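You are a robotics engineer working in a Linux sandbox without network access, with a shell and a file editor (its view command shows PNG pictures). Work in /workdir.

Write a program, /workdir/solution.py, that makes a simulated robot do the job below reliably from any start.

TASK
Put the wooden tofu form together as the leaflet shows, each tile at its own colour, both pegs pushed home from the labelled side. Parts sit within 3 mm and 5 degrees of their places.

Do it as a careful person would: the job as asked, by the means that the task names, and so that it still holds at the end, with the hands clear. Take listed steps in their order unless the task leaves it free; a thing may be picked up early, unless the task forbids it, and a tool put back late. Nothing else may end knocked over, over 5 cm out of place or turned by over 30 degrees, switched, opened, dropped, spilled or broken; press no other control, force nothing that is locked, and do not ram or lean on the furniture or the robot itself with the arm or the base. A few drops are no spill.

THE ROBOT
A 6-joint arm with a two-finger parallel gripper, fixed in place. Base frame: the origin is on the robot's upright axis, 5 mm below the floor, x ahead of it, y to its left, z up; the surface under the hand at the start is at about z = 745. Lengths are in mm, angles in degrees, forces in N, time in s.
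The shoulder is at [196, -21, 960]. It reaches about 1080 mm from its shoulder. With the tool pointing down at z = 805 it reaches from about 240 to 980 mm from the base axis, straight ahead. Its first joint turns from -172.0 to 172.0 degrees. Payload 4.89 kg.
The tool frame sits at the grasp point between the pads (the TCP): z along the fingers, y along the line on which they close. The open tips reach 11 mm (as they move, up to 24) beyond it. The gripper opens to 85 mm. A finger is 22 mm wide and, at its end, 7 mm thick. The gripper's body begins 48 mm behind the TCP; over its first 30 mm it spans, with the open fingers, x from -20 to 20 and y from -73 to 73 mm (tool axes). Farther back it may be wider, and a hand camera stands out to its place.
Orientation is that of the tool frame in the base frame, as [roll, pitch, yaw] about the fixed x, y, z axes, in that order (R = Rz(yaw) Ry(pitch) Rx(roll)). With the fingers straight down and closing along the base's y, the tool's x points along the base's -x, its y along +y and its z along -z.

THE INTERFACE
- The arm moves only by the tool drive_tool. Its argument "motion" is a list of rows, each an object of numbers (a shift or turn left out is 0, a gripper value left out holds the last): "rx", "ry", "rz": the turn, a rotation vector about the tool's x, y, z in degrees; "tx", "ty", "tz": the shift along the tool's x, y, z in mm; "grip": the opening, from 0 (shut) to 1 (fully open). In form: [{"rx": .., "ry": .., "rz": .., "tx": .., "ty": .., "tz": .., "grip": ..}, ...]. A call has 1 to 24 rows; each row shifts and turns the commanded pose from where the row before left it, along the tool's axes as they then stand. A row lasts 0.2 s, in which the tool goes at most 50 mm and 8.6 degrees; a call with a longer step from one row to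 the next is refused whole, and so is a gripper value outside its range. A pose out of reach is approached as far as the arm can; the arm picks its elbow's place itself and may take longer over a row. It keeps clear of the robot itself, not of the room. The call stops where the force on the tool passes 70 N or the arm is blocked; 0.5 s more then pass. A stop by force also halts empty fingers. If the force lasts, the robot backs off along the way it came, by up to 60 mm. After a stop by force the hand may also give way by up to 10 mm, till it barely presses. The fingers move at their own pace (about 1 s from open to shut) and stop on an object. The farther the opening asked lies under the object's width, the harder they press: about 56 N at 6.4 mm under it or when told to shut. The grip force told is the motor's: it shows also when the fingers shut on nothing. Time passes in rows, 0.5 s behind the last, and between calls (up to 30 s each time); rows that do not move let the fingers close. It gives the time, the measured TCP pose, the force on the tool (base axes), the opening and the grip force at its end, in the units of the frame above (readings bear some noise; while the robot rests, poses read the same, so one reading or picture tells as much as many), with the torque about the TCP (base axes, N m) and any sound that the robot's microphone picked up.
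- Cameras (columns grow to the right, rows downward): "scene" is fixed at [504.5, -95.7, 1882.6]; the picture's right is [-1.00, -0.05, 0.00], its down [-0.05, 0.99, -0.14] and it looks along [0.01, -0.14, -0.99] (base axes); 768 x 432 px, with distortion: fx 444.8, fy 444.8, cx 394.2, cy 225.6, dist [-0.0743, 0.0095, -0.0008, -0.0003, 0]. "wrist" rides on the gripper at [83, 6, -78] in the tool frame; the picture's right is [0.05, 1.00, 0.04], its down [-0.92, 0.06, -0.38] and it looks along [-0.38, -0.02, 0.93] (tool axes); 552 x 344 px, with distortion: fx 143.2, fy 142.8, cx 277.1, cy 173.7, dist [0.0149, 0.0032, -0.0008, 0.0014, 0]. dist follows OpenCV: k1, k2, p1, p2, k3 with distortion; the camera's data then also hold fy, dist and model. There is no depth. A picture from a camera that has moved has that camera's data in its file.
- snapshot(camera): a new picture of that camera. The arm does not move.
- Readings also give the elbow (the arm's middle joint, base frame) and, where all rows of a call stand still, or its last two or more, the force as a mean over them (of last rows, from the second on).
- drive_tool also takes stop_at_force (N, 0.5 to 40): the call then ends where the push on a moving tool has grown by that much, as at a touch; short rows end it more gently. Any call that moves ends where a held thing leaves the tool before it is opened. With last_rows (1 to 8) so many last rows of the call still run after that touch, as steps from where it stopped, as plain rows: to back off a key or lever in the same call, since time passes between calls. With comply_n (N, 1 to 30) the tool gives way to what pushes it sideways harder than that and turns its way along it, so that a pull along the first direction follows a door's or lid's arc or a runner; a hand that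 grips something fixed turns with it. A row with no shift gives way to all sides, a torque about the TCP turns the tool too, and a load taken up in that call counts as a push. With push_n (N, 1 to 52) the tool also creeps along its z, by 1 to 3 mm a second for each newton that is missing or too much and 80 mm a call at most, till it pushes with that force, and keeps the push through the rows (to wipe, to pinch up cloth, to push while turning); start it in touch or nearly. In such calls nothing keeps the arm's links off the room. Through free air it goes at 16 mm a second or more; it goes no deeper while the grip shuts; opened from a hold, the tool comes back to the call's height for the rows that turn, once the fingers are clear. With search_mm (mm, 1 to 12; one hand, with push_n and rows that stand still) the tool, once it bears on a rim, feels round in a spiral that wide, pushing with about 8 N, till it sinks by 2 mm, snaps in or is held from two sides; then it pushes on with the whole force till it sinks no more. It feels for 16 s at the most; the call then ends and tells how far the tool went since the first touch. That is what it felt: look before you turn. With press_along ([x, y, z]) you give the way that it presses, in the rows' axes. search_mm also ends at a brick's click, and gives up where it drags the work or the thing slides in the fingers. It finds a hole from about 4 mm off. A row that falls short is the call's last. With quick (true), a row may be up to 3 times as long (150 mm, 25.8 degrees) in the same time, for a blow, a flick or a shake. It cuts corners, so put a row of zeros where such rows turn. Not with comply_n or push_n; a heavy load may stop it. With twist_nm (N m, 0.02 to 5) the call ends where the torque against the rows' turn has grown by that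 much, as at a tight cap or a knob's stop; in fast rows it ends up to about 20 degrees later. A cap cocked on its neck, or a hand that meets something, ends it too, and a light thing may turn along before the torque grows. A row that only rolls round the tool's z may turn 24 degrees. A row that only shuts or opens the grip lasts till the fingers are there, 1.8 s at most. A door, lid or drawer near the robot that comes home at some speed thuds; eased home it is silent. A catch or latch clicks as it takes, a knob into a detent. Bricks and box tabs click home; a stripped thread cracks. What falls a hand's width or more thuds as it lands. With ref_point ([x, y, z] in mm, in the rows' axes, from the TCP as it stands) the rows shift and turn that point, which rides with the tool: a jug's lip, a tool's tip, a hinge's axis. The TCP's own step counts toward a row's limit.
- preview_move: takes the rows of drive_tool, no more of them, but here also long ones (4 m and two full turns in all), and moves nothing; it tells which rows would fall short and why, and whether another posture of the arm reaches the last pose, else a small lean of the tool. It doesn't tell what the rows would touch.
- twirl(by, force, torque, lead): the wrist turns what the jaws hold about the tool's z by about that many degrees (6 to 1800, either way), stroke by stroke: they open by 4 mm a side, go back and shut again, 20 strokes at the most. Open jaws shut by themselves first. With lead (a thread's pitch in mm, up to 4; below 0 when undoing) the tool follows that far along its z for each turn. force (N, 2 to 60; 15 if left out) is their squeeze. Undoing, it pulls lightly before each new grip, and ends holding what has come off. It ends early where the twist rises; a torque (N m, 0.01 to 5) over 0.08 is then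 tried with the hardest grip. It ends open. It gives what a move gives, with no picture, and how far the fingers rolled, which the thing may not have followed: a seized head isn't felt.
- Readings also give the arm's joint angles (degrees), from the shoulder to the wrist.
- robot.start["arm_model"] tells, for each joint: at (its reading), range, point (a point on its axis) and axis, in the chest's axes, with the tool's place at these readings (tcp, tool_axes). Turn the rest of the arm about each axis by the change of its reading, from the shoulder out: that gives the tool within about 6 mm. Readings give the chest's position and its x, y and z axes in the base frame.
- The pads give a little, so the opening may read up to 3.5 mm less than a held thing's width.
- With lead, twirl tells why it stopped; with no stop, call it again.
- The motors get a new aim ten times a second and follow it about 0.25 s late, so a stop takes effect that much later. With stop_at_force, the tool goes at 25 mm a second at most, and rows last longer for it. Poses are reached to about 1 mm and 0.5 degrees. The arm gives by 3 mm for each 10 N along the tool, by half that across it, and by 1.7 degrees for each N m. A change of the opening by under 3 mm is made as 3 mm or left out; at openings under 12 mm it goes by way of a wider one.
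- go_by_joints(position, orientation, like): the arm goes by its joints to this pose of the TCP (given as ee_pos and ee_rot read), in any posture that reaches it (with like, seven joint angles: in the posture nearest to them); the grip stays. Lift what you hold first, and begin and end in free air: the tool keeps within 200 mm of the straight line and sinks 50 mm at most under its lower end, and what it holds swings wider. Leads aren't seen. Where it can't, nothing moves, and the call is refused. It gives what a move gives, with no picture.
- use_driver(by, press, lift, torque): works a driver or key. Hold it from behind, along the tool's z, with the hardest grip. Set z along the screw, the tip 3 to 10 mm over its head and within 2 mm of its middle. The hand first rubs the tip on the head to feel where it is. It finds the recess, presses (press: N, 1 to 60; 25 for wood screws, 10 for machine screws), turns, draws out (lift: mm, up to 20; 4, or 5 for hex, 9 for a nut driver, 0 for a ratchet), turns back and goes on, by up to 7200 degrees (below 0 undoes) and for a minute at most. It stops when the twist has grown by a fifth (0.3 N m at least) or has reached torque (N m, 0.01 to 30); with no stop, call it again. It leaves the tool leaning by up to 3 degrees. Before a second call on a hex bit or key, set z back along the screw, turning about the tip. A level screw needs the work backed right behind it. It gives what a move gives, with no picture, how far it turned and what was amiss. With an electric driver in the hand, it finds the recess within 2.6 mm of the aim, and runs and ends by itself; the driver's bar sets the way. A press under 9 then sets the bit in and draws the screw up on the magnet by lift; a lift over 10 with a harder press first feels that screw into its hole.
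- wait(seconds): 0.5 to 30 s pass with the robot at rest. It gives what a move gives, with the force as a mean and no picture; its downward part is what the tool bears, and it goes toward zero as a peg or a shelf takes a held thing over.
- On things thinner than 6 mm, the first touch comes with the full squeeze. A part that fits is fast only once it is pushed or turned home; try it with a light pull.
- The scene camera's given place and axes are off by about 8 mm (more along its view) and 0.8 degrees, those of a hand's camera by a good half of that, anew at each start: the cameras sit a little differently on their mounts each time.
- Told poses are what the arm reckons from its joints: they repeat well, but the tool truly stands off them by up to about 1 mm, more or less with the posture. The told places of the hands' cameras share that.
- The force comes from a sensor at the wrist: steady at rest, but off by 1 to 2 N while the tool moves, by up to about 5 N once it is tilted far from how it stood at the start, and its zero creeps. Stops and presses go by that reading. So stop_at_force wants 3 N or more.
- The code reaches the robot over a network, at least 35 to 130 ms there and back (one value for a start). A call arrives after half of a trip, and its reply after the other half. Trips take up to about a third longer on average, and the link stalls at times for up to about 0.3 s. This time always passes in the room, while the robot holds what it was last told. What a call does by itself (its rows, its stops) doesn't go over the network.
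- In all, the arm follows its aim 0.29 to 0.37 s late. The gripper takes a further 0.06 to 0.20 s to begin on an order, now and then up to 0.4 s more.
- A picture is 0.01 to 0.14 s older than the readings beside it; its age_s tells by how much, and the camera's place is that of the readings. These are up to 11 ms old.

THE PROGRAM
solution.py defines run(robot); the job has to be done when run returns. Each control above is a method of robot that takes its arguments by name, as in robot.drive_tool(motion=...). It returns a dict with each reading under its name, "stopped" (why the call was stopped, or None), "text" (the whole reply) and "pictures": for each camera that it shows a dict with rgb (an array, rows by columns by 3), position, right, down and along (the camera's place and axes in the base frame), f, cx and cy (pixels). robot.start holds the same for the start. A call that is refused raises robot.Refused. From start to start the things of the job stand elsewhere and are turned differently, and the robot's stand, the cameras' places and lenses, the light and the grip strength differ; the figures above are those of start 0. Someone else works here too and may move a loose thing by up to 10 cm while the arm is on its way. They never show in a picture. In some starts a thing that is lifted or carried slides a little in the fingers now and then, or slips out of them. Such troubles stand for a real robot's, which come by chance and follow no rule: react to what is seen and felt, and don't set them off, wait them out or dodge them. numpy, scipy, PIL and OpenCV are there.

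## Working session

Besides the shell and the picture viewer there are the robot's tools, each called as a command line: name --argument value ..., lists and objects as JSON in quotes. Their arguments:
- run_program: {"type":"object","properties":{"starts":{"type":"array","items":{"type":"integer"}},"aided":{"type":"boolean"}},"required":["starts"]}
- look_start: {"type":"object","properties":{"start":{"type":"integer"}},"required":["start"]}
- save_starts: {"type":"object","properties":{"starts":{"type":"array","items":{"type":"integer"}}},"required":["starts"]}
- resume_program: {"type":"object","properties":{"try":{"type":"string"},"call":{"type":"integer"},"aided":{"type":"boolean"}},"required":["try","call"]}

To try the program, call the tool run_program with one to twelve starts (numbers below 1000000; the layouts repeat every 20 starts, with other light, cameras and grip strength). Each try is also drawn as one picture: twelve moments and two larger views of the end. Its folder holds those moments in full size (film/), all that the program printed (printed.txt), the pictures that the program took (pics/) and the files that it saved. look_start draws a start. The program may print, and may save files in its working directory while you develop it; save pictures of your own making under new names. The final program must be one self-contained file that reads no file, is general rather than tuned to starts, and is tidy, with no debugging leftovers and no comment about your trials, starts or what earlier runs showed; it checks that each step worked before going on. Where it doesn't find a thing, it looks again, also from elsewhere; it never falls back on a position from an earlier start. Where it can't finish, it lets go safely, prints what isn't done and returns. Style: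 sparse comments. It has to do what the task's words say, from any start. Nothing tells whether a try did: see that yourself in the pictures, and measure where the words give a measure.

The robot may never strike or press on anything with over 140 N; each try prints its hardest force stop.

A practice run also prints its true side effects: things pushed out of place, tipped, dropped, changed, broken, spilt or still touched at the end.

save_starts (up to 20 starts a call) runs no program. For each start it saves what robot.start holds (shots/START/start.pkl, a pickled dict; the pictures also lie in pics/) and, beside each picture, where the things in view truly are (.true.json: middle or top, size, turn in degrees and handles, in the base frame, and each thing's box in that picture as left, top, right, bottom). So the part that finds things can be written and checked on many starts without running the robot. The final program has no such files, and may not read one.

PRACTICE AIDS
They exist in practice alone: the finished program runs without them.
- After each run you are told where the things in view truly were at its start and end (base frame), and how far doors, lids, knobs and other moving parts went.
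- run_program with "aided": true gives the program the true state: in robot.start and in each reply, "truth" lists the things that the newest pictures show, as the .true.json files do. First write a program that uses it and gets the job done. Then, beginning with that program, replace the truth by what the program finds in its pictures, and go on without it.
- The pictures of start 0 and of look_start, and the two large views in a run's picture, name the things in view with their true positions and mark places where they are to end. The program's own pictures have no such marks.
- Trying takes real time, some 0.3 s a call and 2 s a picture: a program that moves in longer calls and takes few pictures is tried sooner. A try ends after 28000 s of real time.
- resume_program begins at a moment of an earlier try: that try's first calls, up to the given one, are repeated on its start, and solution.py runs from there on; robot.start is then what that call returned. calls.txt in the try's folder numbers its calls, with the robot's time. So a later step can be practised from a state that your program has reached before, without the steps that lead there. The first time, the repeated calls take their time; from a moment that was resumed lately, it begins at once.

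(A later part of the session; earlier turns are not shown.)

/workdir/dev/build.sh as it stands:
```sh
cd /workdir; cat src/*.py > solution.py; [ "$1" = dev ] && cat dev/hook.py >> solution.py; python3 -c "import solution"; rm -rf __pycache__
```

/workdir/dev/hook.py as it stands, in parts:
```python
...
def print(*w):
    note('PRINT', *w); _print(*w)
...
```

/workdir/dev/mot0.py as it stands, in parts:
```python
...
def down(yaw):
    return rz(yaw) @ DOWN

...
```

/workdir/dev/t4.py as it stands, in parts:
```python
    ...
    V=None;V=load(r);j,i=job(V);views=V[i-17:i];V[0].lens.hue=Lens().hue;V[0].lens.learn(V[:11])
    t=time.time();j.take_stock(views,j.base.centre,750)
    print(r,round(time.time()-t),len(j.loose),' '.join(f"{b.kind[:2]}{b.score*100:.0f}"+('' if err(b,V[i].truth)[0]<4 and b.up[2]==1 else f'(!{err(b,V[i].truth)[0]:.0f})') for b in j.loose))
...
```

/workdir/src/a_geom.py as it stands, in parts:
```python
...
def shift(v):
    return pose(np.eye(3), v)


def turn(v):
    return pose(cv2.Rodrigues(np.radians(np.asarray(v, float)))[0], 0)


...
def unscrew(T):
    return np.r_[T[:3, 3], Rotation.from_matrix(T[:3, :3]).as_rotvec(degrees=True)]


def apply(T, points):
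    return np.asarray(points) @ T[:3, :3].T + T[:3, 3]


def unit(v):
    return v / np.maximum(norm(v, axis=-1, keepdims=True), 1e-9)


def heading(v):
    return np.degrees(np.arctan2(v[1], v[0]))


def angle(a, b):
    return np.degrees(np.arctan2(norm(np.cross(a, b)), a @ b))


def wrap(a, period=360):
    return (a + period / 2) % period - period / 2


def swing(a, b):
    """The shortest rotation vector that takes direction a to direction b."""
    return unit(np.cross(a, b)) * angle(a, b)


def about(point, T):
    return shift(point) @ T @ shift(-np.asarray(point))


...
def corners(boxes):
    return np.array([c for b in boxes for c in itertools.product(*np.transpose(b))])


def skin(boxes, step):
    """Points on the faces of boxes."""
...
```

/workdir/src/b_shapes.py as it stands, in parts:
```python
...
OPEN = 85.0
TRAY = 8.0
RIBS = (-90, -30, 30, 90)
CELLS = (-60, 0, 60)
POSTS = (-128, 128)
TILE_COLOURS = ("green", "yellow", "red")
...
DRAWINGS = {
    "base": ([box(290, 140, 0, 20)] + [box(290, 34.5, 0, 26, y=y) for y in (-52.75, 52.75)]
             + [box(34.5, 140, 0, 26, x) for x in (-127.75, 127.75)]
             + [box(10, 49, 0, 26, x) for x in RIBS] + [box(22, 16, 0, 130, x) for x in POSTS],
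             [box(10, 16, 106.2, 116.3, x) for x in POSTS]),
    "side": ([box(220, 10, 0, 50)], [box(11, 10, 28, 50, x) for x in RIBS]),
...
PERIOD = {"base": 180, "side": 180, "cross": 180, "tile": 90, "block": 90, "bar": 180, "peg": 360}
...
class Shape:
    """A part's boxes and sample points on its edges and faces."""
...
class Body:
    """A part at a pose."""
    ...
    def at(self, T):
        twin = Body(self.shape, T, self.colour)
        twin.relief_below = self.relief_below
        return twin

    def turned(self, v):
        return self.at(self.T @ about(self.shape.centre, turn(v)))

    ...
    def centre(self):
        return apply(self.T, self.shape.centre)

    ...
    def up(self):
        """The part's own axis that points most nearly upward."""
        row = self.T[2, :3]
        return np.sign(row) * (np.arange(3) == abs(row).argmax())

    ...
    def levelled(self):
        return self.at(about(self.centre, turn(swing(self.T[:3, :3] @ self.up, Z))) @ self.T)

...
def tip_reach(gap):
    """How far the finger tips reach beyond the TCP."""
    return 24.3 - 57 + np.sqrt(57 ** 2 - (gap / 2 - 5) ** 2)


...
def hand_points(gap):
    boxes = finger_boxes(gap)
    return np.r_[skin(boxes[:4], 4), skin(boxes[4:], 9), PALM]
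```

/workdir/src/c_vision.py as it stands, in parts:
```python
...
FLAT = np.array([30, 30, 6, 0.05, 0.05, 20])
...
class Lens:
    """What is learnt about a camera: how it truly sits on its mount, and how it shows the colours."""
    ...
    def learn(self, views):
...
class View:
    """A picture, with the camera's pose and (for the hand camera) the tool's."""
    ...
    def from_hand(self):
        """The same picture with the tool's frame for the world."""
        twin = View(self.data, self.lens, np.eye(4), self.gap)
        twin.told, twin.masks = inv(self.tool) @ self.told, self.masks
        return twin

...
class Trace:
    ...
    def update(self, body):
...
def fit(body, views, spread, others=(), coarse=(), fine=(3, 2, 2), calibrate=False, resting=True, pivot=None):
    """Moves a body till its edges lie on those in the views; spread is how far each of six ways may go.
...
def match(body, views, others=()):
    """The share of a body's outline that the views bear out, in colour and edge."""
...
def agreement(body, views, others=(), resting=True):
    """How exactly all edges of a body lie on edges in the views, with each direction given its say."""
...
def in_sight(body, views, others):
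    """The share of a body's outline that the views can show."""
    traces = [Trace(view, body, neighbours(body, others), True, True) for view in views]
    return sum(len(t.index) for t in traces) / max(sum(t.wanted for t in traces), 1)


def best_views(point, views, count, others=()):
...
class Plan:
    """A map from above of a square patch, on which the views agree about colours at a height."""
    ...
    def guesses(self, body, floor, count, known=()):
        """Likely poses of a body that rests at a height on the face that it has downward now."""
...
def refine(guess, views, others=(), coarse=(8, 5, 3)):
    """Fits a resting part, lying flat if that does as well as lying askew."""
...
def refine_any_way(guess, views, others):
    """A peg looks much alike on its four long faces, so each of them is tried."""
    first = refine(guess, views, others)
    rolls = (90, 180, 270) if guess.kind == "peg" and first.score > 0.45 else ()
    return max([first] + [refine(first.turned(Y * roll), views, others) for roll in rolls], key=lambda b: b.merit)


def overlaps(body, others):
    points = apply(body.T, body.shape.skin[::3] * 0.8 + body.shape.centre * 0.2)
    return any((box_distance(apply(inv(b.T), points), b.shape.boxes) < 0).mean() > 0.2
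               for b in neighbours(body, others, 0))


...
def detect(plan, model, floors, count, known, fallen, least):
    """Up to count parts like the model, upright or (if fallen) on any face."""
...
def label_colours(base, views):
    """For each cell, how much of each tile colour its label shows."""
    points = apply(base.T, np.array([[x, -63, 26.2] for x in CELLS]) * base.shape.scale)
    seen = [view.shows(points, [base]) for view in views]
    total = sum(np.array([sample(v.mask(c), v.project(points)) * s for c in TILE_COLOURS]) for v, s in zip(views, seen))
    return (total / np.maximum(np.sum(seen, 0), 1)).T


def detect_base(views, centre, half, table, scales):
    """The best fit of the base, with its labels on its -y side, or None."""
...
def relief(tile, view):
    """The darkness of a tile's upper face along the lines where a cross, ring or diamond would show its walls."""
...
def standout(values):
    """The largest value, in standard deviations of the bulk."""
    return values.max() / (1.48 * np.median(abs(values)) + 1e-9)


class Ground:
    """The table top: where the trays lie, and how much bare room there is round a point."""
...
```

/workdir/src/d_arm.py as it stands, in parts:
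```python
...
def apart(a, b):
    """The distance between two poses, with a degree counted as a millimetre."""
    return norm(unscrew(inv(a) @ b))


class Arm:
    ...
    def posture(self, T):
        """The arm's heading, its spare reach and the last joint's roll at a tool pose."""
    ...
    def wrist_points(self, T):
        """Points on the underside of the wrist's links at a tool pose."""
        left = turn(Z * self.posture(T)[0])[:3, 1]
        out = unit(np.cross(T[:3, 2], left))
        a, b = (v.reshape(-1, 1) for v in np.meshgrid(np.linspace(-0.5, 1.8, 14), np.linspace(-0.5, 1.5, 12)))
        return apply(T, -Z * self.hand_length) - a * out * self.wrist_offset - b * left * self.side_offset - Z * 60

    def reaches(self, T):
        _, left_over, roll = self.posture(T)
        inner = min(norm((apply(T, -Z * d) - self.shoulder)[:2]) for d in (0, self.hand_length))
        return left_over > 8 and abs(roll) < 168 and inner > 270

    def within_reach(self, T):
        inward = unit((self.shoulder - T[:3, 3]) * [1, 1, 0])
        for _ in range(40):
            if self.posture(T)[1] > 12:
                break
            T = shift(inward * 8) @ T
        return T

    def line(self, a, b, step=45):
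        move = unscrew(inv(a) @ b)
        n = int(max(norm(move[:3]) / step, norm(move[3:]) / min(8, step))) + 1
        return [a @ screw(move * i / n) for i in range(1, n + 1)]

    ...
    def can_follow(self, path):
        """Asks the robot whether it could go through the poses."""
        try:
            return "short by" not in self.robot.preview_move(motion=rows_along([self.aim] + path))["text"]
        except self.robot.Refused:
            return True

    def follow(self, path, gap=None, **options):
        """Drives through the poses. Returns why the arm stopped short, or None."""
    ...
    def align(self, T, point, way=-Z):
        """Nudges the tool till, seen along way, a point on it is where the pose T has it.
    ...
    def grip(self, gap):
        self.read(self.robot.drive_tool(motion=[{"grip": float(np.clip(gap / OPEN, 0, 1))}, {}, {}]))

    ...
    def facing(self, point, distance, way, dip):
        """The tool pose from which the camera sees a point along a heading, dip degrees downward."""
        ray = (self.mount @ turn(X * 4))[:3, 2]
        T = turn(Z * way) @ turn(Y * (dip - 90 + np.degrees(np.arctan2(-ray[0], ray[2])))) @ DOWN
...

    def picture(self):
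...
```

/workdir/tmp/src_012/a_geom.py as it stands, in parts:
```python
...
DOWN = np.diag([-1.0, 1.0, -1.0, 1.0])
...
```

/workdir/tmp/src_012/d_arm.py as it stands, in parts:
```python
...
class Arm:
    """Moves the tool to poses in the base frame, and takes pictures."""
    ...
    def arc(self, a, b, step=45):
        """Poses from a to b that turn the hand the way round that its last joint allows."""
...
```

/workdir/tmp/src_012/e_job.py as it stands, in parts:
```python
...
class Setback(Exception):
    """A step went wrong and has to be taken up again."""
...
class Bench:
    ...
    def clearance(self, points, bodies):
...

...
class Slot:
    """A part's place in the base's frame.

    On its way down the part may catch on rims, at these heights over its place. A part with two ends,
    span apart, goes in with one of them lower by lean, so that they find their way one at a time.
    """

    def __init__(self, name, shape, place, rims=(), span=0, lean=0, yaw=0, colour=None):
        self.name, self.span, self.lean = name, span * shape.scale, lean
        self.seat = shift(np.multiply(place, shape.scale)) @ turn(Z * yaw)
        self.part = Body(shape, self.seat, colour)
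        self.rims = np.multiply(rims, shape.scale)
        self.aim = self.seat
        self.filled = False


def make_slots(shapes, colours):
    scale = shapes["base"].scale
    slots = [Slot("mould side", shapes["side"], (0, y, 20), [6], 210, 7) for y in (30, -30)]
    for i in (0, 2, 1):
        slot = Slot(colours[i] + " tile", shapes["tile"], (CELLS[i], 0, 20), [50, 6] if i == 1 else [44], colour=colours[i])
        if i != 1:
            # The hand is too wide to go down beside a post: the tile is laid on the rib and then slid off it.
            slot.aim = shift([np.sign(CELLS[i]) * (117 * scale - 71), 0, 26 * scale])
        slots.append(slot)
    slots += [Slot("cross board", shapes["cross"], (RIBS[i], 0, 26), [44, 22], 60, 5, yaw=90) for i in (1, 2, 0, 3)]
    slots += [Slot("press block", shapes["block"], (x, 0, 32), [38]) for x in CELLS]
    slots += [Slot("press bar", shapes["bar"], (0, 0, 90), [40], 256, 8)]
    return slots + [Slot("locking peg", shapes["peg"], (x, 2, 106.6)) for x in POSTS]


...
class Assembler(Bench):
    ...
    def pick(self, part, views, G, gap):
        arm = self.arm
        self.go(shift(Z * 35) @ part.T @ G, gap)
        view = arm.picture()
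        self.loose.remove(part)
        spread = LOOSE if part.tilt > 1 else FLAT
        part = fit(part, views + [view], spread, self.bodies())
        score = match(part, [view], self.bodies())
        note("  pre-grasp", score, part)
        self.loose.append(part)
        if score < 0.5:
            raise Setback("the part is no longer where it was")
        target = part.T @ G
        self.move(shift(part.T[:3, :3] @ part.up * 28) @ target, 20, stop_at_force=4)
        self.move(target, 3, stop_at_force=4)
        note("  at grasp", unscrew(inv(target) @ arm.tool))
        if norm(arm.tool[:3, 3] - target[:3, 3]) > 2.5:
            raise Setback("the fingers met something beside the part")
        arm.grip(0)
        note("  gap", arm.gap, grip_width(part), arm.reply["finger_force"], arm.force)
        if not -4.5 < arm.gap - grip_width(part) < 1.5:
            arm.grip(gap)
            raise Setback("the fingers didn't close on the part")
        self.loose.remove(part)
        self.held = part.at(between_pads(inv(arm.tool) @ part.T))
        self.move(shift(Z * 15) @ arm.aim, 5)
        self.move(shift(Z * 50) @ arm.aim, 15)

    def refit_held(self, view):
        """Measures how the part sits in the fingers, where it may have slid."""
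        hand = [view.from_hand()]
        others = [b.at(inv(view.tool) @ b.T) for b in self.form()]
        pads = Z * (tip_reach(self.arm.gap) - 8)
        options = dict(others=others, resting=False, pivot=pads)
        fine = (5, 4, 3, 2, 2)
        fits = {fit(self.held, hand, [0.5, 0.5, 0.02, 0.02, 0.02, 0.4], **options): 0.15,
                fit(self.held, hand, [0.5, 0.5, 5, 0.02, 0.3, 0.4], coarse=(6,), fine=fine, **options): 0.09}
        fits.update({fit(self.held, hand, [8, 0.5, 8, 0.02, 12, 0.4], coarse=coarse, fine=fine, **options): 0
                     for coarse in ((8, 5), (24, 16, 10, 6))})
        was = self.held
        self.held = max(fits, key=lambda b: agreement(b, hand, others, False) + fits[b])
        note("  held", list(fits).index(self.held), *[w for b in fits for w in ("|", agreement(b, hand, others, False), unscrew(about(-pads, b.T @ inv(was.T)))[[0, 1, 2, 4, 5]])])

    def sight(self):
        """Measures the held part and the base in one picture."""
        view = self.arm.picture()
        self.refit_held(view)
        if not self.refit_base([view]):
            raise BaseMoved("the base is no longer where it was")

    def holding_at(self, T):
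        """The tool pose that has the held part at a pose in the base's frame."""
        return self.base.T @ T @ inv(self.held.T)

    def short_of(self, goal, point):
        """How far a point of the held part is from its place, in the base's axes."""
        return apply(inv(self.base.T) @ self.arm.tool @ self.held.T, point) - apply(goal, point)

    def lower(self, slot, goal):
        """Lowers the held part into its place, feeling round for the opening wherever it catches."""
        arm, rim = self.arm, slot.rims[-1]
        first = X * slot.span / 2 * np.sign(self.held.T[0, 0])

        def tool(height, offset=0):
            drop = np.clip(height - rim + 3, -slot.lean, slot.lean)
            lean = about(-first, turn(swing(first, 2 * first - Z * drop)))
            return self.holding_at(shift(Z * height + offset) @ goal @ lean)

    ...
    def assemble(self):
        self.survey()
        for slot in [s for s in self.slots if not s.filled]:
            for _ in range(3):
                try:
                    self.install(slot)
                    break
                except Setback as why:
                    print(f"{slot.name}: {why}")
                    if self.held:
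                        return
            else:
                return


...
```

```bash
cd /workdir && rm src/e_job.py && cat > src/e_bench.py <<'E'
# ---------------------------------------------------------------- the bench

KIT = ([("bar", None, 1), ("side", None, 2), ("cross", None, 4), ("block", None, 3), ("peg", None, 2)]
       + [("tile", colour, 1) for colour in TILE_COLOURS])
TABLE_ABOUT = 745.0
TRAVEL = 160.0


def note(*words):
    pass


def alike(a, b):
    return a.kind == b.kind and a.colour == b.colour


class Bench:
    """Knows where things are, and takes the hand about among them."""

    def __init__(self, robot):
        self.arm = Arm(robot)
        self.table = TABLE_ABOUT
        self.base = self.ground = self.held = self.lost = None
        self.width = 0.0
        self.loose, self.slots, self.shapes = [], [], {}

    @property
    def scale(self):
        return self.base.shape.scale

    def form(self):
        return [self.base] + [s.part.at(self.base.T @ s.seat) for s in self.slots if s.filled] if self.base else []

    def bodies(self, but=None):
        return self.form() + [b for b in self.loose if b is not but]

    def carried(self, tool):
        return [self.held.at(tool @ self.held.T)] if self.held else []

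    def raised(self, T):
        """The pose above T at which the hand and its load pass over everything."""
        lowest = min([apply(T, hand_points(20))[:, 2].min()] + [b.foot for b in self.carried(T)])
        return self.arm.within_reach(shift(Z * max(0, self.table + TRAVEL - lowest)) @ T)

    def drive(self, path, **options):
        stopped = self.arm.follow(path, **options)
        if self.held and stopped and "as much as was asked" not in stopped:
            note("stopped:", stopped)
            self.arm.rest()
        if self.held and self.arm.gap < self.width - 5:
            self.held, self.lost = None, self.arm.tool[:3, 3]
            raise Setback("it slipped out of the fingers")
        return stopped

    def move(self, T, step=45, **options):
        return self.drive(self.arm.line(self.arm.aim, T, step), **options)

    def travel(self, T, gap=None):
        """Up, and across at travel height till above T. Tells whether the arm got there."""
        arm = self.arm
        here, there = self.raised(arm.aim), self.raised(T)
        if self.drive(arm.line(arm.aim, here, 25) + arm.arc(here, there, 35 if self.held else 45)):
            raise Setback("the arm was stopped on its way")
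        if gap is not None and abs(gap - arm.gap) > 1:
            arm.grip(gap)
        return apart(arm.tool, there) < 8

    def go(self, T, gap=None):
        """Travels, and comes down while feeling for anything in the way."""
        if self.travel(T, gap) and self.move(T, 20, stop_at_force=6):
            raise Setback("the hand met something on its way down")
        if apart(self.arm.tool, T) > 4:
            raise Setback("the arm doesn't reach there")

    def look(self, point, distance, way, dip):
        """A picture of a point from travel height or above; way is measured from the arm's heading."""
        T = self.arm.facing(point, distance, heading(point - self.arm.shoulder) + way, dip)
        self.travel(T, None if self.held else OPEN)
        return self.arm.picture()

    def look_round(self, point, count=2, distance=230):
        side = 90 if wrap(heading(-self.arm.aim[:3, 0]) - heading(point - self.arm.shoulder)) > 0 else -90
        outward = unit((point - self.arm.shoulder) * [1, 1, 0])
        across = np.cross(Z, outward) * np.sign(side)
        spots = [(-85, 0, 70), (60, 30, 85), (0, -90, 75), (-30, 100, 88)]
        return [self.look(point + a * outward + b * across, distance, side, dip) for a, b, dip in spots[:count]]

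    def on_table(self, way, radius):
        return np.r_[self.arm.shoulder[:2], self.table] + turn(Z * way)[:3, 0] * radius

    def sweep(self, middle, again=0):
        """Pictures of the whole work area, from other places each time."""
        way = heading(middle - self.arm.shoulder)
        spots = [(480, a) for a in range(-60, 55, 22)] + [(760, a) for a in range(40, -50, -17)]
        return [self.look(self.on_table(way + a, r + (0, -90, 50)[again % 3]), 340, 90 if again % 2 else -90, 86)
                for r, a in spots]

    def find_base(self):
        """Finds the base, and on it measures the kit's scale and the hand camera's true place."""
        arm = self.arm
        scene = View(arm.robot.start["pictures"]["scene"], Lens())
        scene.lens.learn([scene])
        hint = detect_base([scene], arm.shoulder, 1000, self.table, (1.0,))
        start = heading(arm.tool[:3, 3] - arm.shoulder)
        ways = [heading(hint.centre - arm.shoulder)] if hint and hint.score > 0.9 else []
        ways += [start / 2, start / 2 - 45, start / 2 + 45] * 3
        for _ in range(9):
            way = ways.pop(0)
            views = [self.look(self.on_table(way + a, r), 360, -90, 86)
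                     for r, a in ((500, -22), (500, 0), (500, 22), (720, 12), (720, -12))]
            arm.lens.learn(views)
            base = detect_base(views, arm.shoulder, 1000, self.table, (0.94, 1.0, 1.06))
            note("base", way, hint and hint.score, base and base.score)
            if not base or base.score < 1.3:
                continue
            ways.insert(0, heading(base.centre - arm.shoulder))
            close = [self.look(apply(base.T, [x, 0, 40]), distance, turned, dip) for x, distance, turned, dip in
                     ((-50, 230, -150, 70), (50, 260, -85, 55), (-60, 230, -10, 85), (0, 270, 0, 50),
                      (-40, 260, 70, 55), (50, 230, 140, 70))]
            views = self.sweep(base.centre)
            arm.lens.learn(views)
            base = fit(base, close, FLAT * [1, 1, 3, 1, 1, 1], coarse=(14, 10, 6, 4, 3), calibrate=True)
            far = [v for v in best_views(base.centre, views, 6) if match(base, [v]) > 0.3]
            base = fit(base, close + far, FLAT, fine=(3, 2, 2, 1.5), calibrate=True)
            note("calibrated", base.score, len(far), base.shape.scale * 290, base.foot, unscrew(arm.lens.fix), ways[0])
            if base.score > 0.7 and len(far) > 2 and match(base, close[-1:]) > 0.6:
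                self.base, self.table = base, base.foot
                self.shapes = {kind: Shape(kind, self.scale) for kind in DRAWINGS}
                return views + close
            arm.lens.fix = np.eye(4)
        raise Setback("the base was not found")

    def take_stock(self, plan, heights=(0, TRAY, 2 * TRAY)):
        """Adds the parts that the plan's views show and that aren't surely accounted for."""
        floors = self.table + np.multiply(heights, self.scale)
        for fallen, least in ((False, 0.8), (True, 0.62)):
            for kind, colour, count in KIT:
                model = Body(self.shapes[kind], np.eye(4), colour)
                count -= sum(alike(b, model) for b in self.form() + self.carried(np.eye(4)))
                sure = [b for b in self.loose if b.score > 0.74]
                missing = count - sum(alike(b, model) for b in sure)
                if missing > 0:
                    new = detect(plan, model, floors, missing, self.form() + sure, fallen, least)
                    self.loose = [b for b in self.loose if not overlaps(b, [n for n in new if n.score > b.score])]
                    self.loose += [b for b in new if not overlaps(b, self.loose)]
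                    for extra in sorted((b for b in self.loose if alike(b, model)), key=lambda b: -b.score)[count:]:
                        self.loose.remove(extra)
                    note("stock", fallen, *[w for b in new for w in (b.kind, b.score, b.up, b)]) if new and (fallen or len(plan.views) < 9) else 0

    def review(self, views, spot, heights=(0, TRAY, 2 * TRAY)):
        """Brings what is known of the parts round a spot up to date."""
        for body in sorted(self.loose, key=lambda b: norm(b.centre - spot)):
            distance = norm(body.centre - spot)
            if distance < 110 + body.shape.size[0] / 2 and (distance < 1 or in_sight(body, views, self.bodies(body)) > 0.6):
                seen = refine_any_way(body, views, self.bodies(body))
                body.score = seen.score
                if seen.score > 0.6:
                    body.T = seen.T
                elif seen.score < 0.35:
                    self.loose.remove(body)
        self.take_stock(Plan(views, spot, 280), heights)

    def refit_base(self, views):
        """Follows the base's small shifts. False if it isn't about where it was."""
        others = self.form()[1:] + self.loose + self.carried(views[-1].tool)
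        spread = [10, 10, 0.3, 0.02, 0.02, 5]
        fits = [fit(self.base, views, spread, others, coarse) for coarse in ((), (6, 4), (18, 12, 8, 5, 3))]
        base = max(fits, key=lambda b: agreement(b, views, others) - 0.01 * norm(b.centre - self.base.centre) ** 0.5)
        note("  base", base.score, agreement(base, views, others), unscrew(inv(self.base.T) @ base.T)[[0, 1, 2, 5]])
        found = base.score > 0.55 and agreement(base, views, others) > 0.52
        if found:
            self.base = base
        return found

    def find_base_again(self):
        """Looks for a base that has been moved, with whatever is on it."""
        old = self.base
        for distance in (300, 360, 260):
            views = self.look_round(old.centre, 4, distance)
            plan = Plan(views, old.centre, 330, cell=4.0)
            for colour in ("warm", "dark"):
                for guess in plan.guesses(Body(old.shape, np.eye(4), colour), self.table, 3):
                    flipped = guess.T[:3, 0] @ old.T[:3, 0] < 0
                    self.base = old.at(guess.T @ turn(Z * 180 * flipped))
                    self.refit_base(views)
                    if self.refit_base(views):
                        return
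        self.base = old
        raise Setback("the base was not found again")

    def find_part(self, model, ease):
        """The easiest loose part like the model, seen afresh, and the views of it."""
        sweeps = 0
        for _ in range(8):
            choice = [b for b in self.loose if alike(b, model) and b.score > 0.6]
            if self.lost is not None:
                spot, self.lost = np.r_[self.lost[:2], self.table + 20], None
                views = self.look_round(spot, 4, 280)
                on_form = norm(spot - self.base.centre) < 260
                if on_form:
                    self.refit_base(views)
                self.review(views, spot, (0, 8, 16) + (26, 38, 52, 70, 90, 106) * int(on_form))
            elif choice:
                part = max(choice, key=ease)
                views = self.look_round(part.centre)
                self.review(views, part.centre)
                note("  seen", part.score, part.up, part.tilt, part.foot - self.table, part)
                if part in self.loose:
                    if part.score > 0.68:
                        return part, views
                    part.score = min(part.score, 0.5)
            else:
                sweeps += 1
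                self.take_stock(Plan(self.sweep(self.base.centre, sweeps), self.base.centre, 750))
                if sweeps == 2:
                    self.lost = self.base.centre
        raise Setback("it was not found")

    def free_spot(self, part):
        """A bare place on the table for a part, with room for the hand round it."""
        middle = heading(self.base.centre - self.arm.shoulder)
        spots = np.array([self.on_table(middle + a, r) for a in range(-60, 61, 2) for r in range(460, 801, 20)])
        things = np.concatenate([apply(b.T, b.shape.skin[::7]) for b in self.bodies(part)])
        room = np.minimum(self.ground.room(spots), norm(spots[:, None, :2] - things[:, :2], axis=2).min(1))
        needed = part.shape.size.max() / 2 + 60
        return spots[np.argmax(np.minimum(room, needed) + 0.1 * np.minimum(room, 160) - 0.05 * norm(spots - part.centre, axis=1))]


E
cat > src/f_grasp.py <<'E'
# ---------------------------------------------------------------- taking hold

Grasp = collections.namedtuple("Grasp", "cost T width")
Choice = collections.namedtuple("Choice", "cost grasp gap goal")

# Where a part can be pinched to turn it over: a point, the axis across, the width.
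PINCHES = {
    "side": [((0, 0, 38), Y, 10), ((0, 0, 39), X, 49), ((0, 0, 25), Z, 50)],
    "cross": [((0, 0, 33), Y, 10), ((0, 1.5, 15), X, 49), ((0, -1.5, 15), X, 49), ((0, 0, 22), Z, 44)],
    "tile": [(Z * 6 + (X + Y - across) * d, across, 48.5) for across in (X, Y) for d in (0, -12, 12)],
    "block": [(Z * z, across, width) for across in (X, Y) for z, width in ((46, 18), (14, 48.5))],
    "bar": [((0, 0, 8), Y, 36), ((0, 9, 8), Z, 16), ((0, -9, 8), Z, 16)],
    "peg": [((0, -19, 10), X, 16), ((0, -19, 9), Z, 18), ((0, 0, 4.5), Y, 56)],
}
# The axes that may point up when a part is put down. The bar is let go half over, and falls flat.
RESTS = {"side": [Z, Y, -Y], "cross": [Z, Y, -Y], "tile": [Z, X, -X, Y, -Y, -Z], "block": [Z, X, -X, Y, -Y],
         "bar": [Z, Z + Y, Z - Y], "peg": [Z, X, -X, Y]}


def grasps(part):
    """Grasps with which a part can be put into the form, in the part's frame."""
    scale, top = part.shape.scale, part.shape.size[2]
    both, four = (0, 180), (0, 90, 180, 270)
    width, places, depths, yaws, pitches = {
        "side": (10, (0, -12, 12, -60, 60), (20, 13), both, (0, -12, 12, -24, 24)),
        "cross": (10, (0, 35 + 14 / scale), (22, 15), both, (0, -15, 15)),
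        "tile": (48.5, (0, -8, 8), (10.5, 7.5, 3.5), four, (0,)),
        "block": (18, (0,), (20,), four, (0, -15, 15)),
        "bar": (36, (-45, -30, -60, 0), (14, 9), both, (0, -12, 12)),
        "peg": (16, (23, -23), (15, 11), (-90, 90), (0, -15, 15, -30)),
    }[part.kind]
    for x, depth, yaw, pitch in itertools.product(places, depths, yaws, pitches):
        if part.kind != "peg" or x * yaw < 0:
            T = turn(Z * yaw) @ shift([x * scale, 0, top - depth * scale]) @ turn(Y * pitch) @ DOWN
            cost = abs(x - places[0]) / 30 + 3 * (depths[0] / depth - 1) + abs(pitch) / 20
            yield Grasp(cost, T @ shift(-Z * tip_reach(width * scale)), width * scale)


def pinches(part):
    """Grasps from all sides, down to a pinch with the pads' corners."""
    scale = part.shape.scale
    for point, across, width in PINCHES[part.kind]:
        for pitch, roll, flip in itertools.product(np.arange(0, 360, 7.5), (0, -10, 10, -20, 20), (0, 180)):
            T = shift(np.multiply(point, scale)) @ turn(swing(Y, across)) @ turn(Y * pitch) @ turn(X * roll) @ turn(Z * flip)
            if angle(T[:3, 2], -part.T[2, :3]) < (30 if roll else 62):
                for cost, x, depth in ((0, 0, 11), (0.4, 0, 4.5), (0.8, 5, 5), (0.8, -5, 5), (1.6, 8.5, 2.5), (1.6, -8.5, 2.5)):
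                    yield Grasp(cost + abs(roll) / 5, T @ shift([x, 0, depth - tip_reach(width * scale)]), width * scale)


def crowding(room):
    return max(0, 4 - room) ** 2 / 2


def between_pads(part):
    """A part in the tool's frame, once the pads have centred and squared it."""
    k = abs(part.T[1, :3]).argmax()
    part = part.at(about(Z * 15, turn(swing(part.T[:3, k], Y * np.sign(part.T[1, k])))) @ part.T)
    return part.at(shift(-Y * part.centre[1]) @ part.T)


class Handler(Bench):
    """Picks parts up and puts them down."""

    def __init__(self, robot):
        super().__init__(robot)
        self.misses = []
        self.slack = 6.0

    def tightness(self, T, gap, bodies):
        """A cost for how near the hand comes to things and to the table."""
        points = np.r_[apply(T, hand_points(round(gap))), self.arm.wrist_points(T)]
        return crowding(min([self.ground.clearance(points) + 2.7] + [b.distance(points) for b in bodies]))

    def picking(self, part, grasp):
        """The cost of taking a part so, and the opening to come with."""
        arm, T = self.arm, part.T @ grasp.T
        if angle(T[:3, 2], -Z) > 62 or not (arm.reaches(T) and arm.reaches(shift(Z * 65) @ T)):
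            return np.inf, 0
        cost, gap = min((self.tightness(T, grasp.width + extra, self.bodies()) + (16 - extra) / 15, grasp.width + extra)
                        for extra in (16, 7, 3.5))
        cost += self.tightness(T, grasp.width, []) + max(0, 40 - arm.posture(T)[1]) / 20
        for missed in self.misses:
            same_way = abs(missed[:3, 1] @ T[:3, 1]) > 0.95 and norm(missed[:2, 3] - T[:2, 3]) < 12
            cost += 6 * (same_way and T[2, 3] < missed[2, 3] + 1)
        return cost, gap

    def choose(self, part, options):
        """The cheapest of the (cost, grasp, goal) options that suits both picking and placing, or None."""
        arm, picks, found = self.arm, {}, []
        things = [b.at(shift(-Z * 4) @ b.T) for b in self.bodies(part)]
        for cost, grasp, goal in sorted(options, key=lambda o: o[0]) + [(30, None, None)]:
            while found and found[0].cost <= min(cost, 30):
                best = found.pop(0)
                path = [arm.aim]
                for T in (part.T @ best.grasp.T, best.goal @ best.grasp.T):
                    here = self.raised(path[-1])
                    path += [here, *arm.arc(here, self.raised(T), 400, 70), T]
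                if arm.can_follow(path[1:]):
                    return best
                note("  preview refused", best.cost)
            if cost >= 30:
                return None
            if id(grasp) not in picks:
                picks[id(grasp)] = self.picking(part, grasp)
            (picking, gap), T = picks[id(grasp)], goal @ grasp.T
            if picking < 30 and arm.reaches(T) and arm.reaches(shift(Z * (self.table + TRAVEL - part.at(goal).foot)) @ T):
                cost += picking + abs(arm.posture(T)[2]) / 400 + self.tightness(T, grasp.width + 5, things)
                found = sorted(found + [Choice(cost, grasp, gap, goal)], key=lambda c: c.cost)

    def ways_to_turn(self, part):
        """Options for putting a part down on a free spot, nearer to upright than it lies now."""
        spot = self.free_spot(part)
        way = heading(spot - self.arm.shoulder)
        rests = [part.at(turn(X * 180 if up[2] < 0 else swing(up, Z))) for up in RESTS[part.kind]]
        for grasp, rest in itertools.product(pinches(part), rests):
            leans = [angle((b.T @ grasp.T)[:3, 2], -Z) for b in (part, rest)]
            off_upright = angle(rest.T[:3, 2], Z)
            if leans[1] < 62 and off_upright < angle(part.up, Z) + 1:
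                lying = shift(-np.r_[rest.centre[:2], rest.foot]) @ rest.T
                drop = max(0, 1 - apply(lying @ grasp.T, hand_points(round(grasp.width)))[:, 2].min())
                cost = grasp.cost + off_upright / 12 + sum(np.square(leans)) / 2500 + 0.3 * drop
                for yaw in range(0, 360, 45) if drop < 9 else ():
                    goal = shift(spot + Z * drop) @ turn(Z * (way + yaw)) @ lying
                    yield cost + 0.5 * (1 - (turn(Z * yaw) @ lying @ grasp.T)[0, 2]), grasp, goal

    def pick(self, part, views, choice):
        arm, grasp = self.arm, choice.grasp
        self.go(shift(Z * 35) @ part.T @ grasp.T, choice.gap)
        view = arm.picture()
        seen = refine(part, views + [view], self.bodies(part), (4, 3))
        note("  pre-grasp", match(seen, [view], self.bodies(part)), seen)
        if match(seen, [view], self.bodies(part)) < 0.5 or seen.score < 0.6:
            raise Setback("it is no longer where it was")
        part.T = seen.T
        target = part.T @ grasp.T
        above = shift(part.T[:3, :3] @ part.up * 28) @ target
        self.move(above, 20, stop_at_force=4)
        self.move(target, 3, stop_at_force=4)
        self.misses.append(arm.tool)
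        note("  at grasp", unscrew(inv(target) @ arm.tool))
        there = norm(arm.tool[:3, 3] - target[:3, 3]) < 2.5
        if there:
            arm.grip(0)
        note("  gap", arm.gap, grasp.width, arm.reply["finger_force"], arm.force)
        if not (there and -4.5 < arm.gap - grasp.width < 1.5):
            arm.grip(choice.gap)
            self.move(above, 6)
            raise Setback("the fingers didn't close on it" if there else "the fingers met something beside it")
        self.misses = []
        self.loose.remove(part)
        self.held = between_pads(part.at(inv(arm.tool) @ part.T))
        self.width, self.slack = grasp.width, min(6, choice.gap - grasp.width)
        self.move(shift(Z * 15) @ arm.aim, 5)
        self.move(shift(Z * 50) @ arm.aim, 15)

    def refit_held(self, view):
        """Measures how the part sits in the fingers, where it may have slid."""
        hand = [view.from_hand()]
        others = [b.at(inv(view.tool) @ b.T) for b in self.form()]
        pads = Z * (tip_reach(self.arm.gap) - 8)
        options = dict(others=others, resting=False, pivot=pads)
        fine = (5, 4, 3, 2, 2)
        fits = {fit(self.held, hand, [0.5, 0.5, 0.02, 0.02, 0.02, 0.4], **options): 0.15,
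                fit(self.held, hand, [0.5, 0.5, 5, 0.02, 0.3, 0.4], coarse=(6,), fine=fine, **options): 0.09}
        fits.update({fit(self.held, hand, [8, 0.5, 8, 0.02, 12, 0.4], coarse=coarse, fine=fine, **options): 0
                     for coarse in ((8, 5), (24, 16, 10, 6))})
        note("  held", int(np.argmax([agreement(b, hand, others, False) + fits[b] for b in fits])), *[w for b in fits for w in ("|", agreement(b, hand, others, False), unscrew(about(-pads, b.T @ inv(self.held.T)))[[0, 1, 2, 4, 5]])])
        self.held = max(fits, key=lambda b: agreement(b, hand, others, False) + fits[b])

    def let_go(self):
        self.held = None
        self.arm.grip(self.width + self.slack)
        self.move(self.arm.aim @ shift(-Z * 28), 4)

    def put_down(self, goal=None):
        """Puts the held part on the table; if no pose is given, on a free spot and as it hangs."""
        arm = self.arm
        if goal is None:
            part = self.carried(arm.tool)[0].levelled()
            goal = shift(self.free_spot(part) - np.r_[part.centre[:2], part.foot]) @ part.T
        self.travel(goal @ inv(self.held.T))
        self.refit_held(arm.picture())
        T = goal @ inv(self.held.T)
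        self.go(shift(Z * 14) @ T)
        self.move(shift(-Z * 5) @ T, 1.3, stop_at_force=3.5)
        part = self.carried(arm.tool)[0]
        note("  put down", part.foot - self.table, part.up, part.tilt, arm.force)
        part.score = 0.7
        self.loose.append(part)
        self.let_go()

    def pattern_up(self):
        """Whether the held tile's upper face bears the pattern. A faint one is looked at in changing light."""
        arm, total, best = self.arm, 0, 0
        spot = self.free_spot(self.carried(arm.tool)[0])
        for way in (None, -100, -50, 0, 50, 100):
            if way is not None:
                self.travel(shift(spot) @ turn(Z * (heading(spot - arm.shoulder) + way)) @ DOWN)
            view = arm.picture()
            self.refit_held(view)
            lines = relief(self.held, view.from_hand())
            total = total + lines / lines.std()
            best = max(best, standout(lines) / 1.2, standout(total))
            note("  relief", standout(lines), standout(total))
            if best > 6:
                break
        if best > min(4.8, self.held.relief_below):
            return True
        self.held = self.held.turned(X * 180)
        self.held.relief_below = best if self.held.relief_below == np.inf else 0
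        return False


E
cat > src/g_job.py <<'E'
# ---------------------------------------------------------------- assembly


class BaseMoved(Setback):
    pass


class Slot:
    """A part's place in the base's frame.

    On its way down the part may catch on rims, at these heights over its place. A part with two ends,
    span apart, goes in with one of them lower by lean, so that they find their way one at a time.
    """

    def __init__(self, name, shape, place, rims=(), span=0, lean=0, yaw=0, colour=None):
        self.name, self.span, self.lean = name, span * shape.scale, lean
        self.seat = self.aim = shift(np.multiply(place, shape.scale)) @ turn(Z * yaw)
        self.part = Body(shape, self.seat, colour)
        self.rims = np.multiply(rims, shape.scale)
        self.turns = [turn(Z * a) for a in range(0, 360, PERIOD[shape.kind])]
        self.filled = False


def make_slots(shapes, colours):
    """The places in the leaflet's order."""
    scale = shapes["base"].scale
    slots = [Slot("mould side", shapes["side"], (0, y, 20), [6], 210, 7) for y in (30, -30)]
    for i in (0, 2, 1):
        slot = Slot(colours[i] + " tile", shapes["tile"], (CELLS[i], 0, 20), [44], colour=colours[i])
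        # Tiles are let go at the ribs' height. The hand is too wide to go down beside a post,
        # so the outer ones are laid on the inner rib and then slid off it.
        slot.aim = shift([np.sign(CELLS[i]) * (117 * scale - 71), 0, 26 * scale])
        slots.append(slot)
    slots += [Slot("cross board", shapes["cross"], (RIBS[i], 0, 26), [44, 22], 60, 5, yaw=90) for i in (1, 2, 0, 3)]
    slots += [Slot("press block", shapes["block"], (x, 0, 32), [38]) for x in CELLS]
    slots += [Slot("press bar", shapes["bar"], (0, 0, 90), [40], 256, 8)]
    return slots + [Slot("locking peg", shapes["peg"], (x, 2, 106.6)) for x in POSTS]


def spiral(n):
    return turn(Z * 137.5 * n)[:3, 0] * 0.36 * np.sqrt(n)


class Assembler(Handler):

    def off_seat(self, slot, part):
        """A part's shift and turn away from its place."""
        return min((unscrew(inv(self.base.T @ slot.seat) @ part.T @ T) for T in slot.turns), key=norm)

    def seated(self, slot, part):
        off = self.off_seat(slot, part)
        return part.score > 0.45 and norm(off[:3]) < 2.7 and norm(off[3:]) < 3.8

    def ways_in(self, slot, part):
        return [(grasp.cost, grasp, self.base.T @ slot.aim @ T) for grasp in grasps(part) for T in slot.turns]

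    def ease(self, slot, part):
        """Parts that lie on the form are taken first, then those that are best seen and reached."""
        in_the_way = (abs(apply(inv(self.base.T), part.centre)) < self.base.shape.size / 2)[:2].all()
        choice = self.choose(part, self.ways_in(slot, part))
        return 100 * in_the_way + 5 * part.score - (choice.cost if choice else 30)

    def sight(self):
        """Measures the held part and the base in one picture."""
        view = self.arm.picture()
        self.refit_held(view)
        if not self.refit_base([view]):
            raise BaseMoved("the base is no longer where it was")

    def holding_at(self, T):
        """The tool pose that has the held part at a pose in the base's frame."""
        return self.base.T @ T @ inv(self.held.T)

    def short_of(self, goal, point):
        """How far a point of the held part is from its place, in the base's axes."""
        return apply(inv(self.base.T) @ self.arm.tool @ self.held.T, point) - apply(goal, point)

    def lower(self, slot, goal):
        """Lowers the held part into its place, feeling round for the opening wherever it catches."""
        arm, rim = self.arm, slot.rims[-1]
        first = X * slot.span / 2 * np.sign(self.held.T[0, 0])

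        def tool(height, offset=0):
            drop = np.clip(height - rim + 3, -slot.lean, slot.lean)
            lean = about(-first, turn(swing(first, 2 * first - Z * drop)))
            return self.holding_at(shift(Z * height + offset) @ goal @ lean)

        height = lowest = hover = slot.rims[0] + slot.lean + 5
        self.travel(tool(hover))
        self.sight()
        self.go(tool(hover + 3))
        misses = 0
        for attempt in range(27):
            if attempt % 3 == 0:
                self.sight()
            offset = spiral(misses)
            self.move(tool(height, offset), 4, stop_at_force=8)
            arm.align(tool(height, offset), apply(self.held.T, first if height > rim + slot.lean else -first))
            note("  aligned", self.short_of(goal, first), self.short_of(goal, -first), offset[:2])
            self.drive([tool(h, offset) for h in np.arange(height, rim - 6, -1.3)], stop_at_force=3.5)
            height = self.short_of(goal, -first)[2]
            note("  feel", attempt, self.short_of(goal, first), self.short_of(goal, -first), arm.force, arm.torque)
            if height < rim - 2.7:
                near = self.holding_at(shift(Z * min(4, height)) @ goal)
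                if not self.move(near, 3, stop_at_force=8) and slot.part.kind == "tile":
                    arm.align(near, self.held.T[:3, 3])
                self.move(self.holding_at(shift(Z * -2.5) @ goal), 1.3, stop_at_force=5)
                height = self.short_of(goal, 0 * first)[2]
                note("  seated", self.short_of(goal, first), self.short_of(goal, -first), arm.force, arm.torque)
                if height < 2.8:
                    return True
            misses = 0 if height < lowest - 3 and attempt else misses + 1
            lowest = min(lowest, height)
            back = max(height + 2.5, hover if attempt % 9 == 8 else rim + 2.5)
            self.drive([tool(h, offset) for h in np.linspace(height, back, int((back - height) / 3) + 2)[1:]])
            height = back
        return False

    def push_peg(self, slot, goal):
        """Takes the height of the peg's tip by touching the post's top, and pushes it in till the base gives way."""
        arm, scale = self.arm, self.scale
        tip, entry, top = Y * 26 * scale, 38 * scale, 130 * scale - goal[2, 3]

        def tool(short, height):
            return self.holding_at(shift([0, -short, height]) @ goal)

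        def push(short, height, force):
            self.move(tool(short, height), 1.5, stop_at_force=force)
            note("  pushed", self.short_of(goal, tip), arm.force @ self.base.T[:3, :3], bool(arm.reply["stopped"]))
            self.sight()
            note("  peg at", self.short_of(goal, tip))
            return -self.short_of(goal, tip)[1]

        for _ in range(2):
            self.travel(tool(entry + 15, top))
            self.sight()
            self.go(tool(entry - 12, top + 9))
            if not self.move(tool(entry - 12, top - 7), 0.8, stop_at_force=3):
                continue
            note("  touch", self.short_of(goal, tip)[2] - top, arm.force @ self.base.T[:3, :3])
            self.held.T = shift(arm.tool[2, :3] * (top - self.short_of(goal, tip)[2])) @ self.held.T
            self.drive([tool(entry - 12, top + 4), tool(entry + 4, top + 4)])
            for lift in (0.2, 0.7, -0.3, 1.2, -0.8):
                self.move(tool(entry + 4, lift), 4, stop_at_force=6)
                self.sight()
                arm.align(tool(entry + 3, lift), apply(self.held.T, tip), self.base.T[:3, 1])
                note("  aligned", self.short_of(goal, tip))
                before, short = np.inf, push(entry - 10, lift, 4)
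                if short < entry - 3:
                    while 1 < short < before - 5:
                        before, short = short, push(max(short - 9, -0.5), 0.2, 9)
                    if short < entry - 4.5:
                        return True
            self.move(tool(entry + 8, 0), 4)
        return False

    def squeeze_peg(self, slot, out):
        """Presses a peg home with one finger behind the post, so that the loose base isn't pushed away."""
        arm, scale = self.arm, self.scale
        post = self.base.T @ shift([slot.seat[0, 3], 8 * scale, 0])
        hands = [turn(Z * yaw) @ DOWN for yaw in (0, 180)]
        hand = min(hands, key=lambda T: abs(arm.posture(post @ T)[2]))

        def astride(span, gap, tips):
            return post @ shift(Z * tips) @ turn(X * 2) @ shift([0, -span / 2, tip_reach(gap)]) @ hand

        span = 34 * scale + out
        # First low, till the peg's tip meets the finger behind the hole; then with that finger above the hole.
        for end, tips in ((56 * scale, 111 * scale), (34 * scale, 116.3 * scale + 2)):
            if end > 50 * scale and span < end + 2:
                continue
            self.go(astride(span, span + 9, tips), span + 9)
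            stalls = 0
            while stalls < 2:
                before = arm.gap
                gap = max(before - 4.5 - 3 * stalls, end - 6)
                span = max(min(span, before - 3.5), end)
                self.drive([astride(span, max(span, before - 3.5), tips)] * 3, gap=gap)
                stalls = stalls + 1 if arm.gap > before - 1 else 0
                note("  squeeze", gap, arm.gap, end, arm.reply["finger_force"], arm.force @ self.base.T[:3, :3])
            span = arm.gap
            arm.grip(span + 9)
        return abs(span - 34 * scale) < 2

    def slide_tile(self, slot, x):
        """Pushes a tile that lies on a rib, with its middle at x, into its cell with the shut fingers."""
        way = np.sign(slot.seat[0, 3] - x)
        hands = [turn(Z * yaw) @ DOWN for yaw in (90, -90)]
        hand = min(hands, key=lambda T: abs(self.arm.posture(self.base.T @ slot.seat @ T)[2]))

        def behind(x, lead):
            place = [x - way * (24.25 * self.scale + 7.5 + lead), 0, 33.5 * self.scale + tip_reach(0)]
            return self.base.T @ shift(place) @ hand

        self.go(behind(x, 5), 0)
        self.move(behind(slot.seat[0, 3], -2), 1.5, stop_at_force=4)
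        note("  slid", unscrew(inv(behind(slot.seat[0, 3], 0)) @ self.arm.tool)[:3])
        self.move(shift(self.base.T[:3, 0] * -3 * way) @ self.arm.aim)

    def locate(self, slot, count):
        """Looks how the part at a slot lies."""
        for _ in range(2):
            views = self.look_round(apply(self.base.T, slot.seat[:3, 3] * [0.6, 0, 1]), count)
            slot.filled = True
            try:
                if self.refit_base(views):
                    break
                self.find_base_again()
            finally:
                slot.filled = False
        faults = {"peg": [shift(-Y * out) for out in range(5, 36, 6)],
                  "tile": [shift([-2 * s, 0, 3]) @ turn(Y * 7 * s) for s in (-1, 1)]}.get(slot.part.kind, [shift(Z * 5)])
        others, fits = self.bodies(), []
        for fault in [np.eye(4)] + faults:
            part = fit(slot.part.at(self.base.T @ slot.seat @ fault), views, [3] * 6, others, fine=(4, 3, 2, 2))
            fits.append((part.score + agreement(part, views, others) + 0.1 * (not fits), part))
        note("  merits", np.array([f[0] for f in fits]))
        return max(fits, key=lambda f: f[0])[1]

    def confirm(self, slot):
        """Checks that a part sits in its place; tiles and pegs are helped along till they do."""
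        for attempt in range(5):
            part = self.locate(slot, 4 if attempt else 2)
            off = self.off_seat(slot, part)
            note("  inspect", part.score, off, part)
            if self.seated(slot, part):
                slot.filled = True
                return
            if part.score > 0.6 and part.kind == "peg" and -37 * self.scale < off[1] < -1.5 and norm(off[[0, 2]]) < 4:
                self.squeeze_peg(slot, -off[1])
            elif part.score > 0.6 and part.kind == "tile" and 3.5 < abs(off[4]) < 14 and off[4] * slot.seat[0, 3] >= 0:
                self.slide_tile(slot, slot.seat[0, 3] - np.sign(off[4]) * max(abs(off[0]), 1))
            elif attempt:
                break
        self.lost = part.centre
        raise Setback("it doesn't sit in its place")

    def insert(self, slot, goal):
        put = self.push_peg if slot.part.kind == "peg" else self.lower
        for tries_left in (2, 1, 0):
            try:
                went_in = put(slot, goal)
                break
            except Setback as why:
                note("  insert:", why)
                if not (self.held and tries_left):
                    raise
                if isinstance(why, BaseMoved):
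                    self.find_base_again()
        if not went_in:
            raise Setback("it doesn't go in")
        out = -self.short_of(goal, 0 * Y)[1]
        self.let_go()
        if slot.part.kind == "peg":
            self.squeeze_peg(slot, max(out, 0))
        elif slot.part.kind == "tile" and slot.seat[0, 3]:
            self.slide_tile(slot, slot.aim[0, 3])

    def work_on(self, slot):
        """Puts a part into the slot or, if none lies ready for that, brings one nearer to being so."""
        note(slot.name)
        if self.held:
            self.put_down()
        part, views = self.find_part(slot.part, lambda b: self.ease(slot, b))
        if self.seated(slot, part):
            self.loose.remove(part)
            return self.confirm(slot)
        direct = self.choose(part, self.ways_in(slot, part))
        if not direct or direct.cost > 9:
            detour = self.choose(part, self.ways_to_turn(part))
            if detour and (not direct or detour.cost < direct.cost - 5):
                note("  detour", detour.cost, detour.gap, unscrew(detour.grasp.T), [angle((T @ detour.grasp.T)[:3, 2], -Z).round() for T in (part.T, detour.goal)], detour.goal[2, :3], detour.goal[:3, 3])
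                self.pick(part, views, detour)
                return self.put_down(detour.goal)
        if not direct:
            raise Setback("there is no room to take it")
        note("  plan", direct.cost, direct.gap, direct.grasp.T[:3, 3], angle(direct.grasp.T[:3, 2], -Z))
        goal = inv(self.base.T) @ direct.goal
        self.pick(part, views, direct)
        if part.kind == "tile" and not self.pattern_up():
            return self.put_down()
        self.insert(slot, goal)
        self.confirm(slot)

    def survey(self):
        views = self.find_base()
        shown = label_colours(self.base, views)
        order = max(itertools.permutations(range(3)), key=lambda p: shown[range(3), p].sum())
        self.slots = make_slots(self.shapes, [TILE_COLOURS[i] for i in order])
        plan = Plan(views, self.base.centre, 750)
        self.ground = Ground(plan, self.table, self.scale)
        self.take_stock(plan)
        note("stock", *[f"{b.kind[:2]}{b.score * 100:.0f}" for b in self.loose])

    def assemble(self):
        self.survey()
        for slot in self.slots:
            for _ in range(14):
                if slot.filled:
                    break
                try:
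                    self.work_on(slot)
                except (Setback, self.arm.robot.Refused) as why:
                    print(f"{slot.name}: {why}")
            if not slot.filled:
                return

    def withdraw(self):
        """Puts down whatever is still held, and takes the hand clear."""
        if self.held:
            try:
                self.put_down()
            except Setback:
                self.move(shift(Z * (self.table - self.arm.aim[2, 3])) @ self.arm.aim, 4, stop_at_force=4)
                self.let_go()
        self.move(self.raised(self.arm.aim), 25)


def run(robot):
    job = Assembler(robot)
    for step in (job.assemble, job.withdraw):
        try:
            step()
        except (Setback, robot.Refused) as why:
            print(f"Stopped: {why}")
    left = [slot.name for slot in job.slots if not slot.filled] if job.slots else ["all parts"]
    print("Not in place: " + ", ".join(left) if left else "The tofu form is put together.")
E
sh dev/build.sh dev; sed -i 's/j.take_stock(views,j.base.centre,750)/j.take_stock(Plan(views,j.base.centre,750))/' dev/t4.py; (python3 dev/t4.py 012_start{1,2,3,5,6} > tmp/a.txt 2>&1 &  python3 dev/t4.py 012_start{7,8,9,11,35} > tmp/b.txt 2>&1; wait); cat tmp/a.txt tmp/b.txt | grep -v "^     si"
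```

```text
012_start1 8 15 ba94 si98 si96 cr93 cr90 cr89 cr83 bl99 bl97 bl98 pe100 pe100 ti99 ti89 ti100
012_start2 15 15 ba85 si96 si93 cr82 bl97 bl94 bl95 pe97 pe93 ti91 ti80 ti90 cr84 cr77 cr72
012_start3 12 15 ba95 si97 si99 cr92 cr89 cr84 bl99 bl100 bl99 pe100 pe99 ti99 ti96 ti100 cr92
012_start5 14 15 ba96 si98 si98 cr95 cr95 cr96 cr94 bl97 bl93(!7) pe100 pe100 ti100 ti95 ti95 bl98(!12)
012_start6 13 15 ba93 si96 si94 cr89 cr81 cr87 cr81 bl97 bl95 pe100 pe98 ti100 ti96 ti99 bl94
012_start7 8 15 ba95 si97 si98 cr95 cr96 cr93 cr92 bl98 bl98 bl100 pe100 pe100 ti98 ti98 ti97
012_start8 9 15 ba92 si95 si97 cr92 cr92 cr90 cr89 bl100 bl99 bl95 pe100 pe100 ti98 ti94 ti99
012_start9 9 15 ba94 si97 si96 cr92 cr91 cr85 cr88 bl99 bl98 bl100 pe100 pe99 ti100 ti97 ti99
012_start11 16 15 ba97 si98 si97 cr93 cr91 cr91 cr82 bl100 bl99 bl96 pe99 ti97 ti90 ti98 pe99
012_start35 12 15 ba91 si94 si95 cr83 cr82 bl100 bl95 bl93 pe96 pe98 ti97 ti99 ti95 cr79 cr77
```

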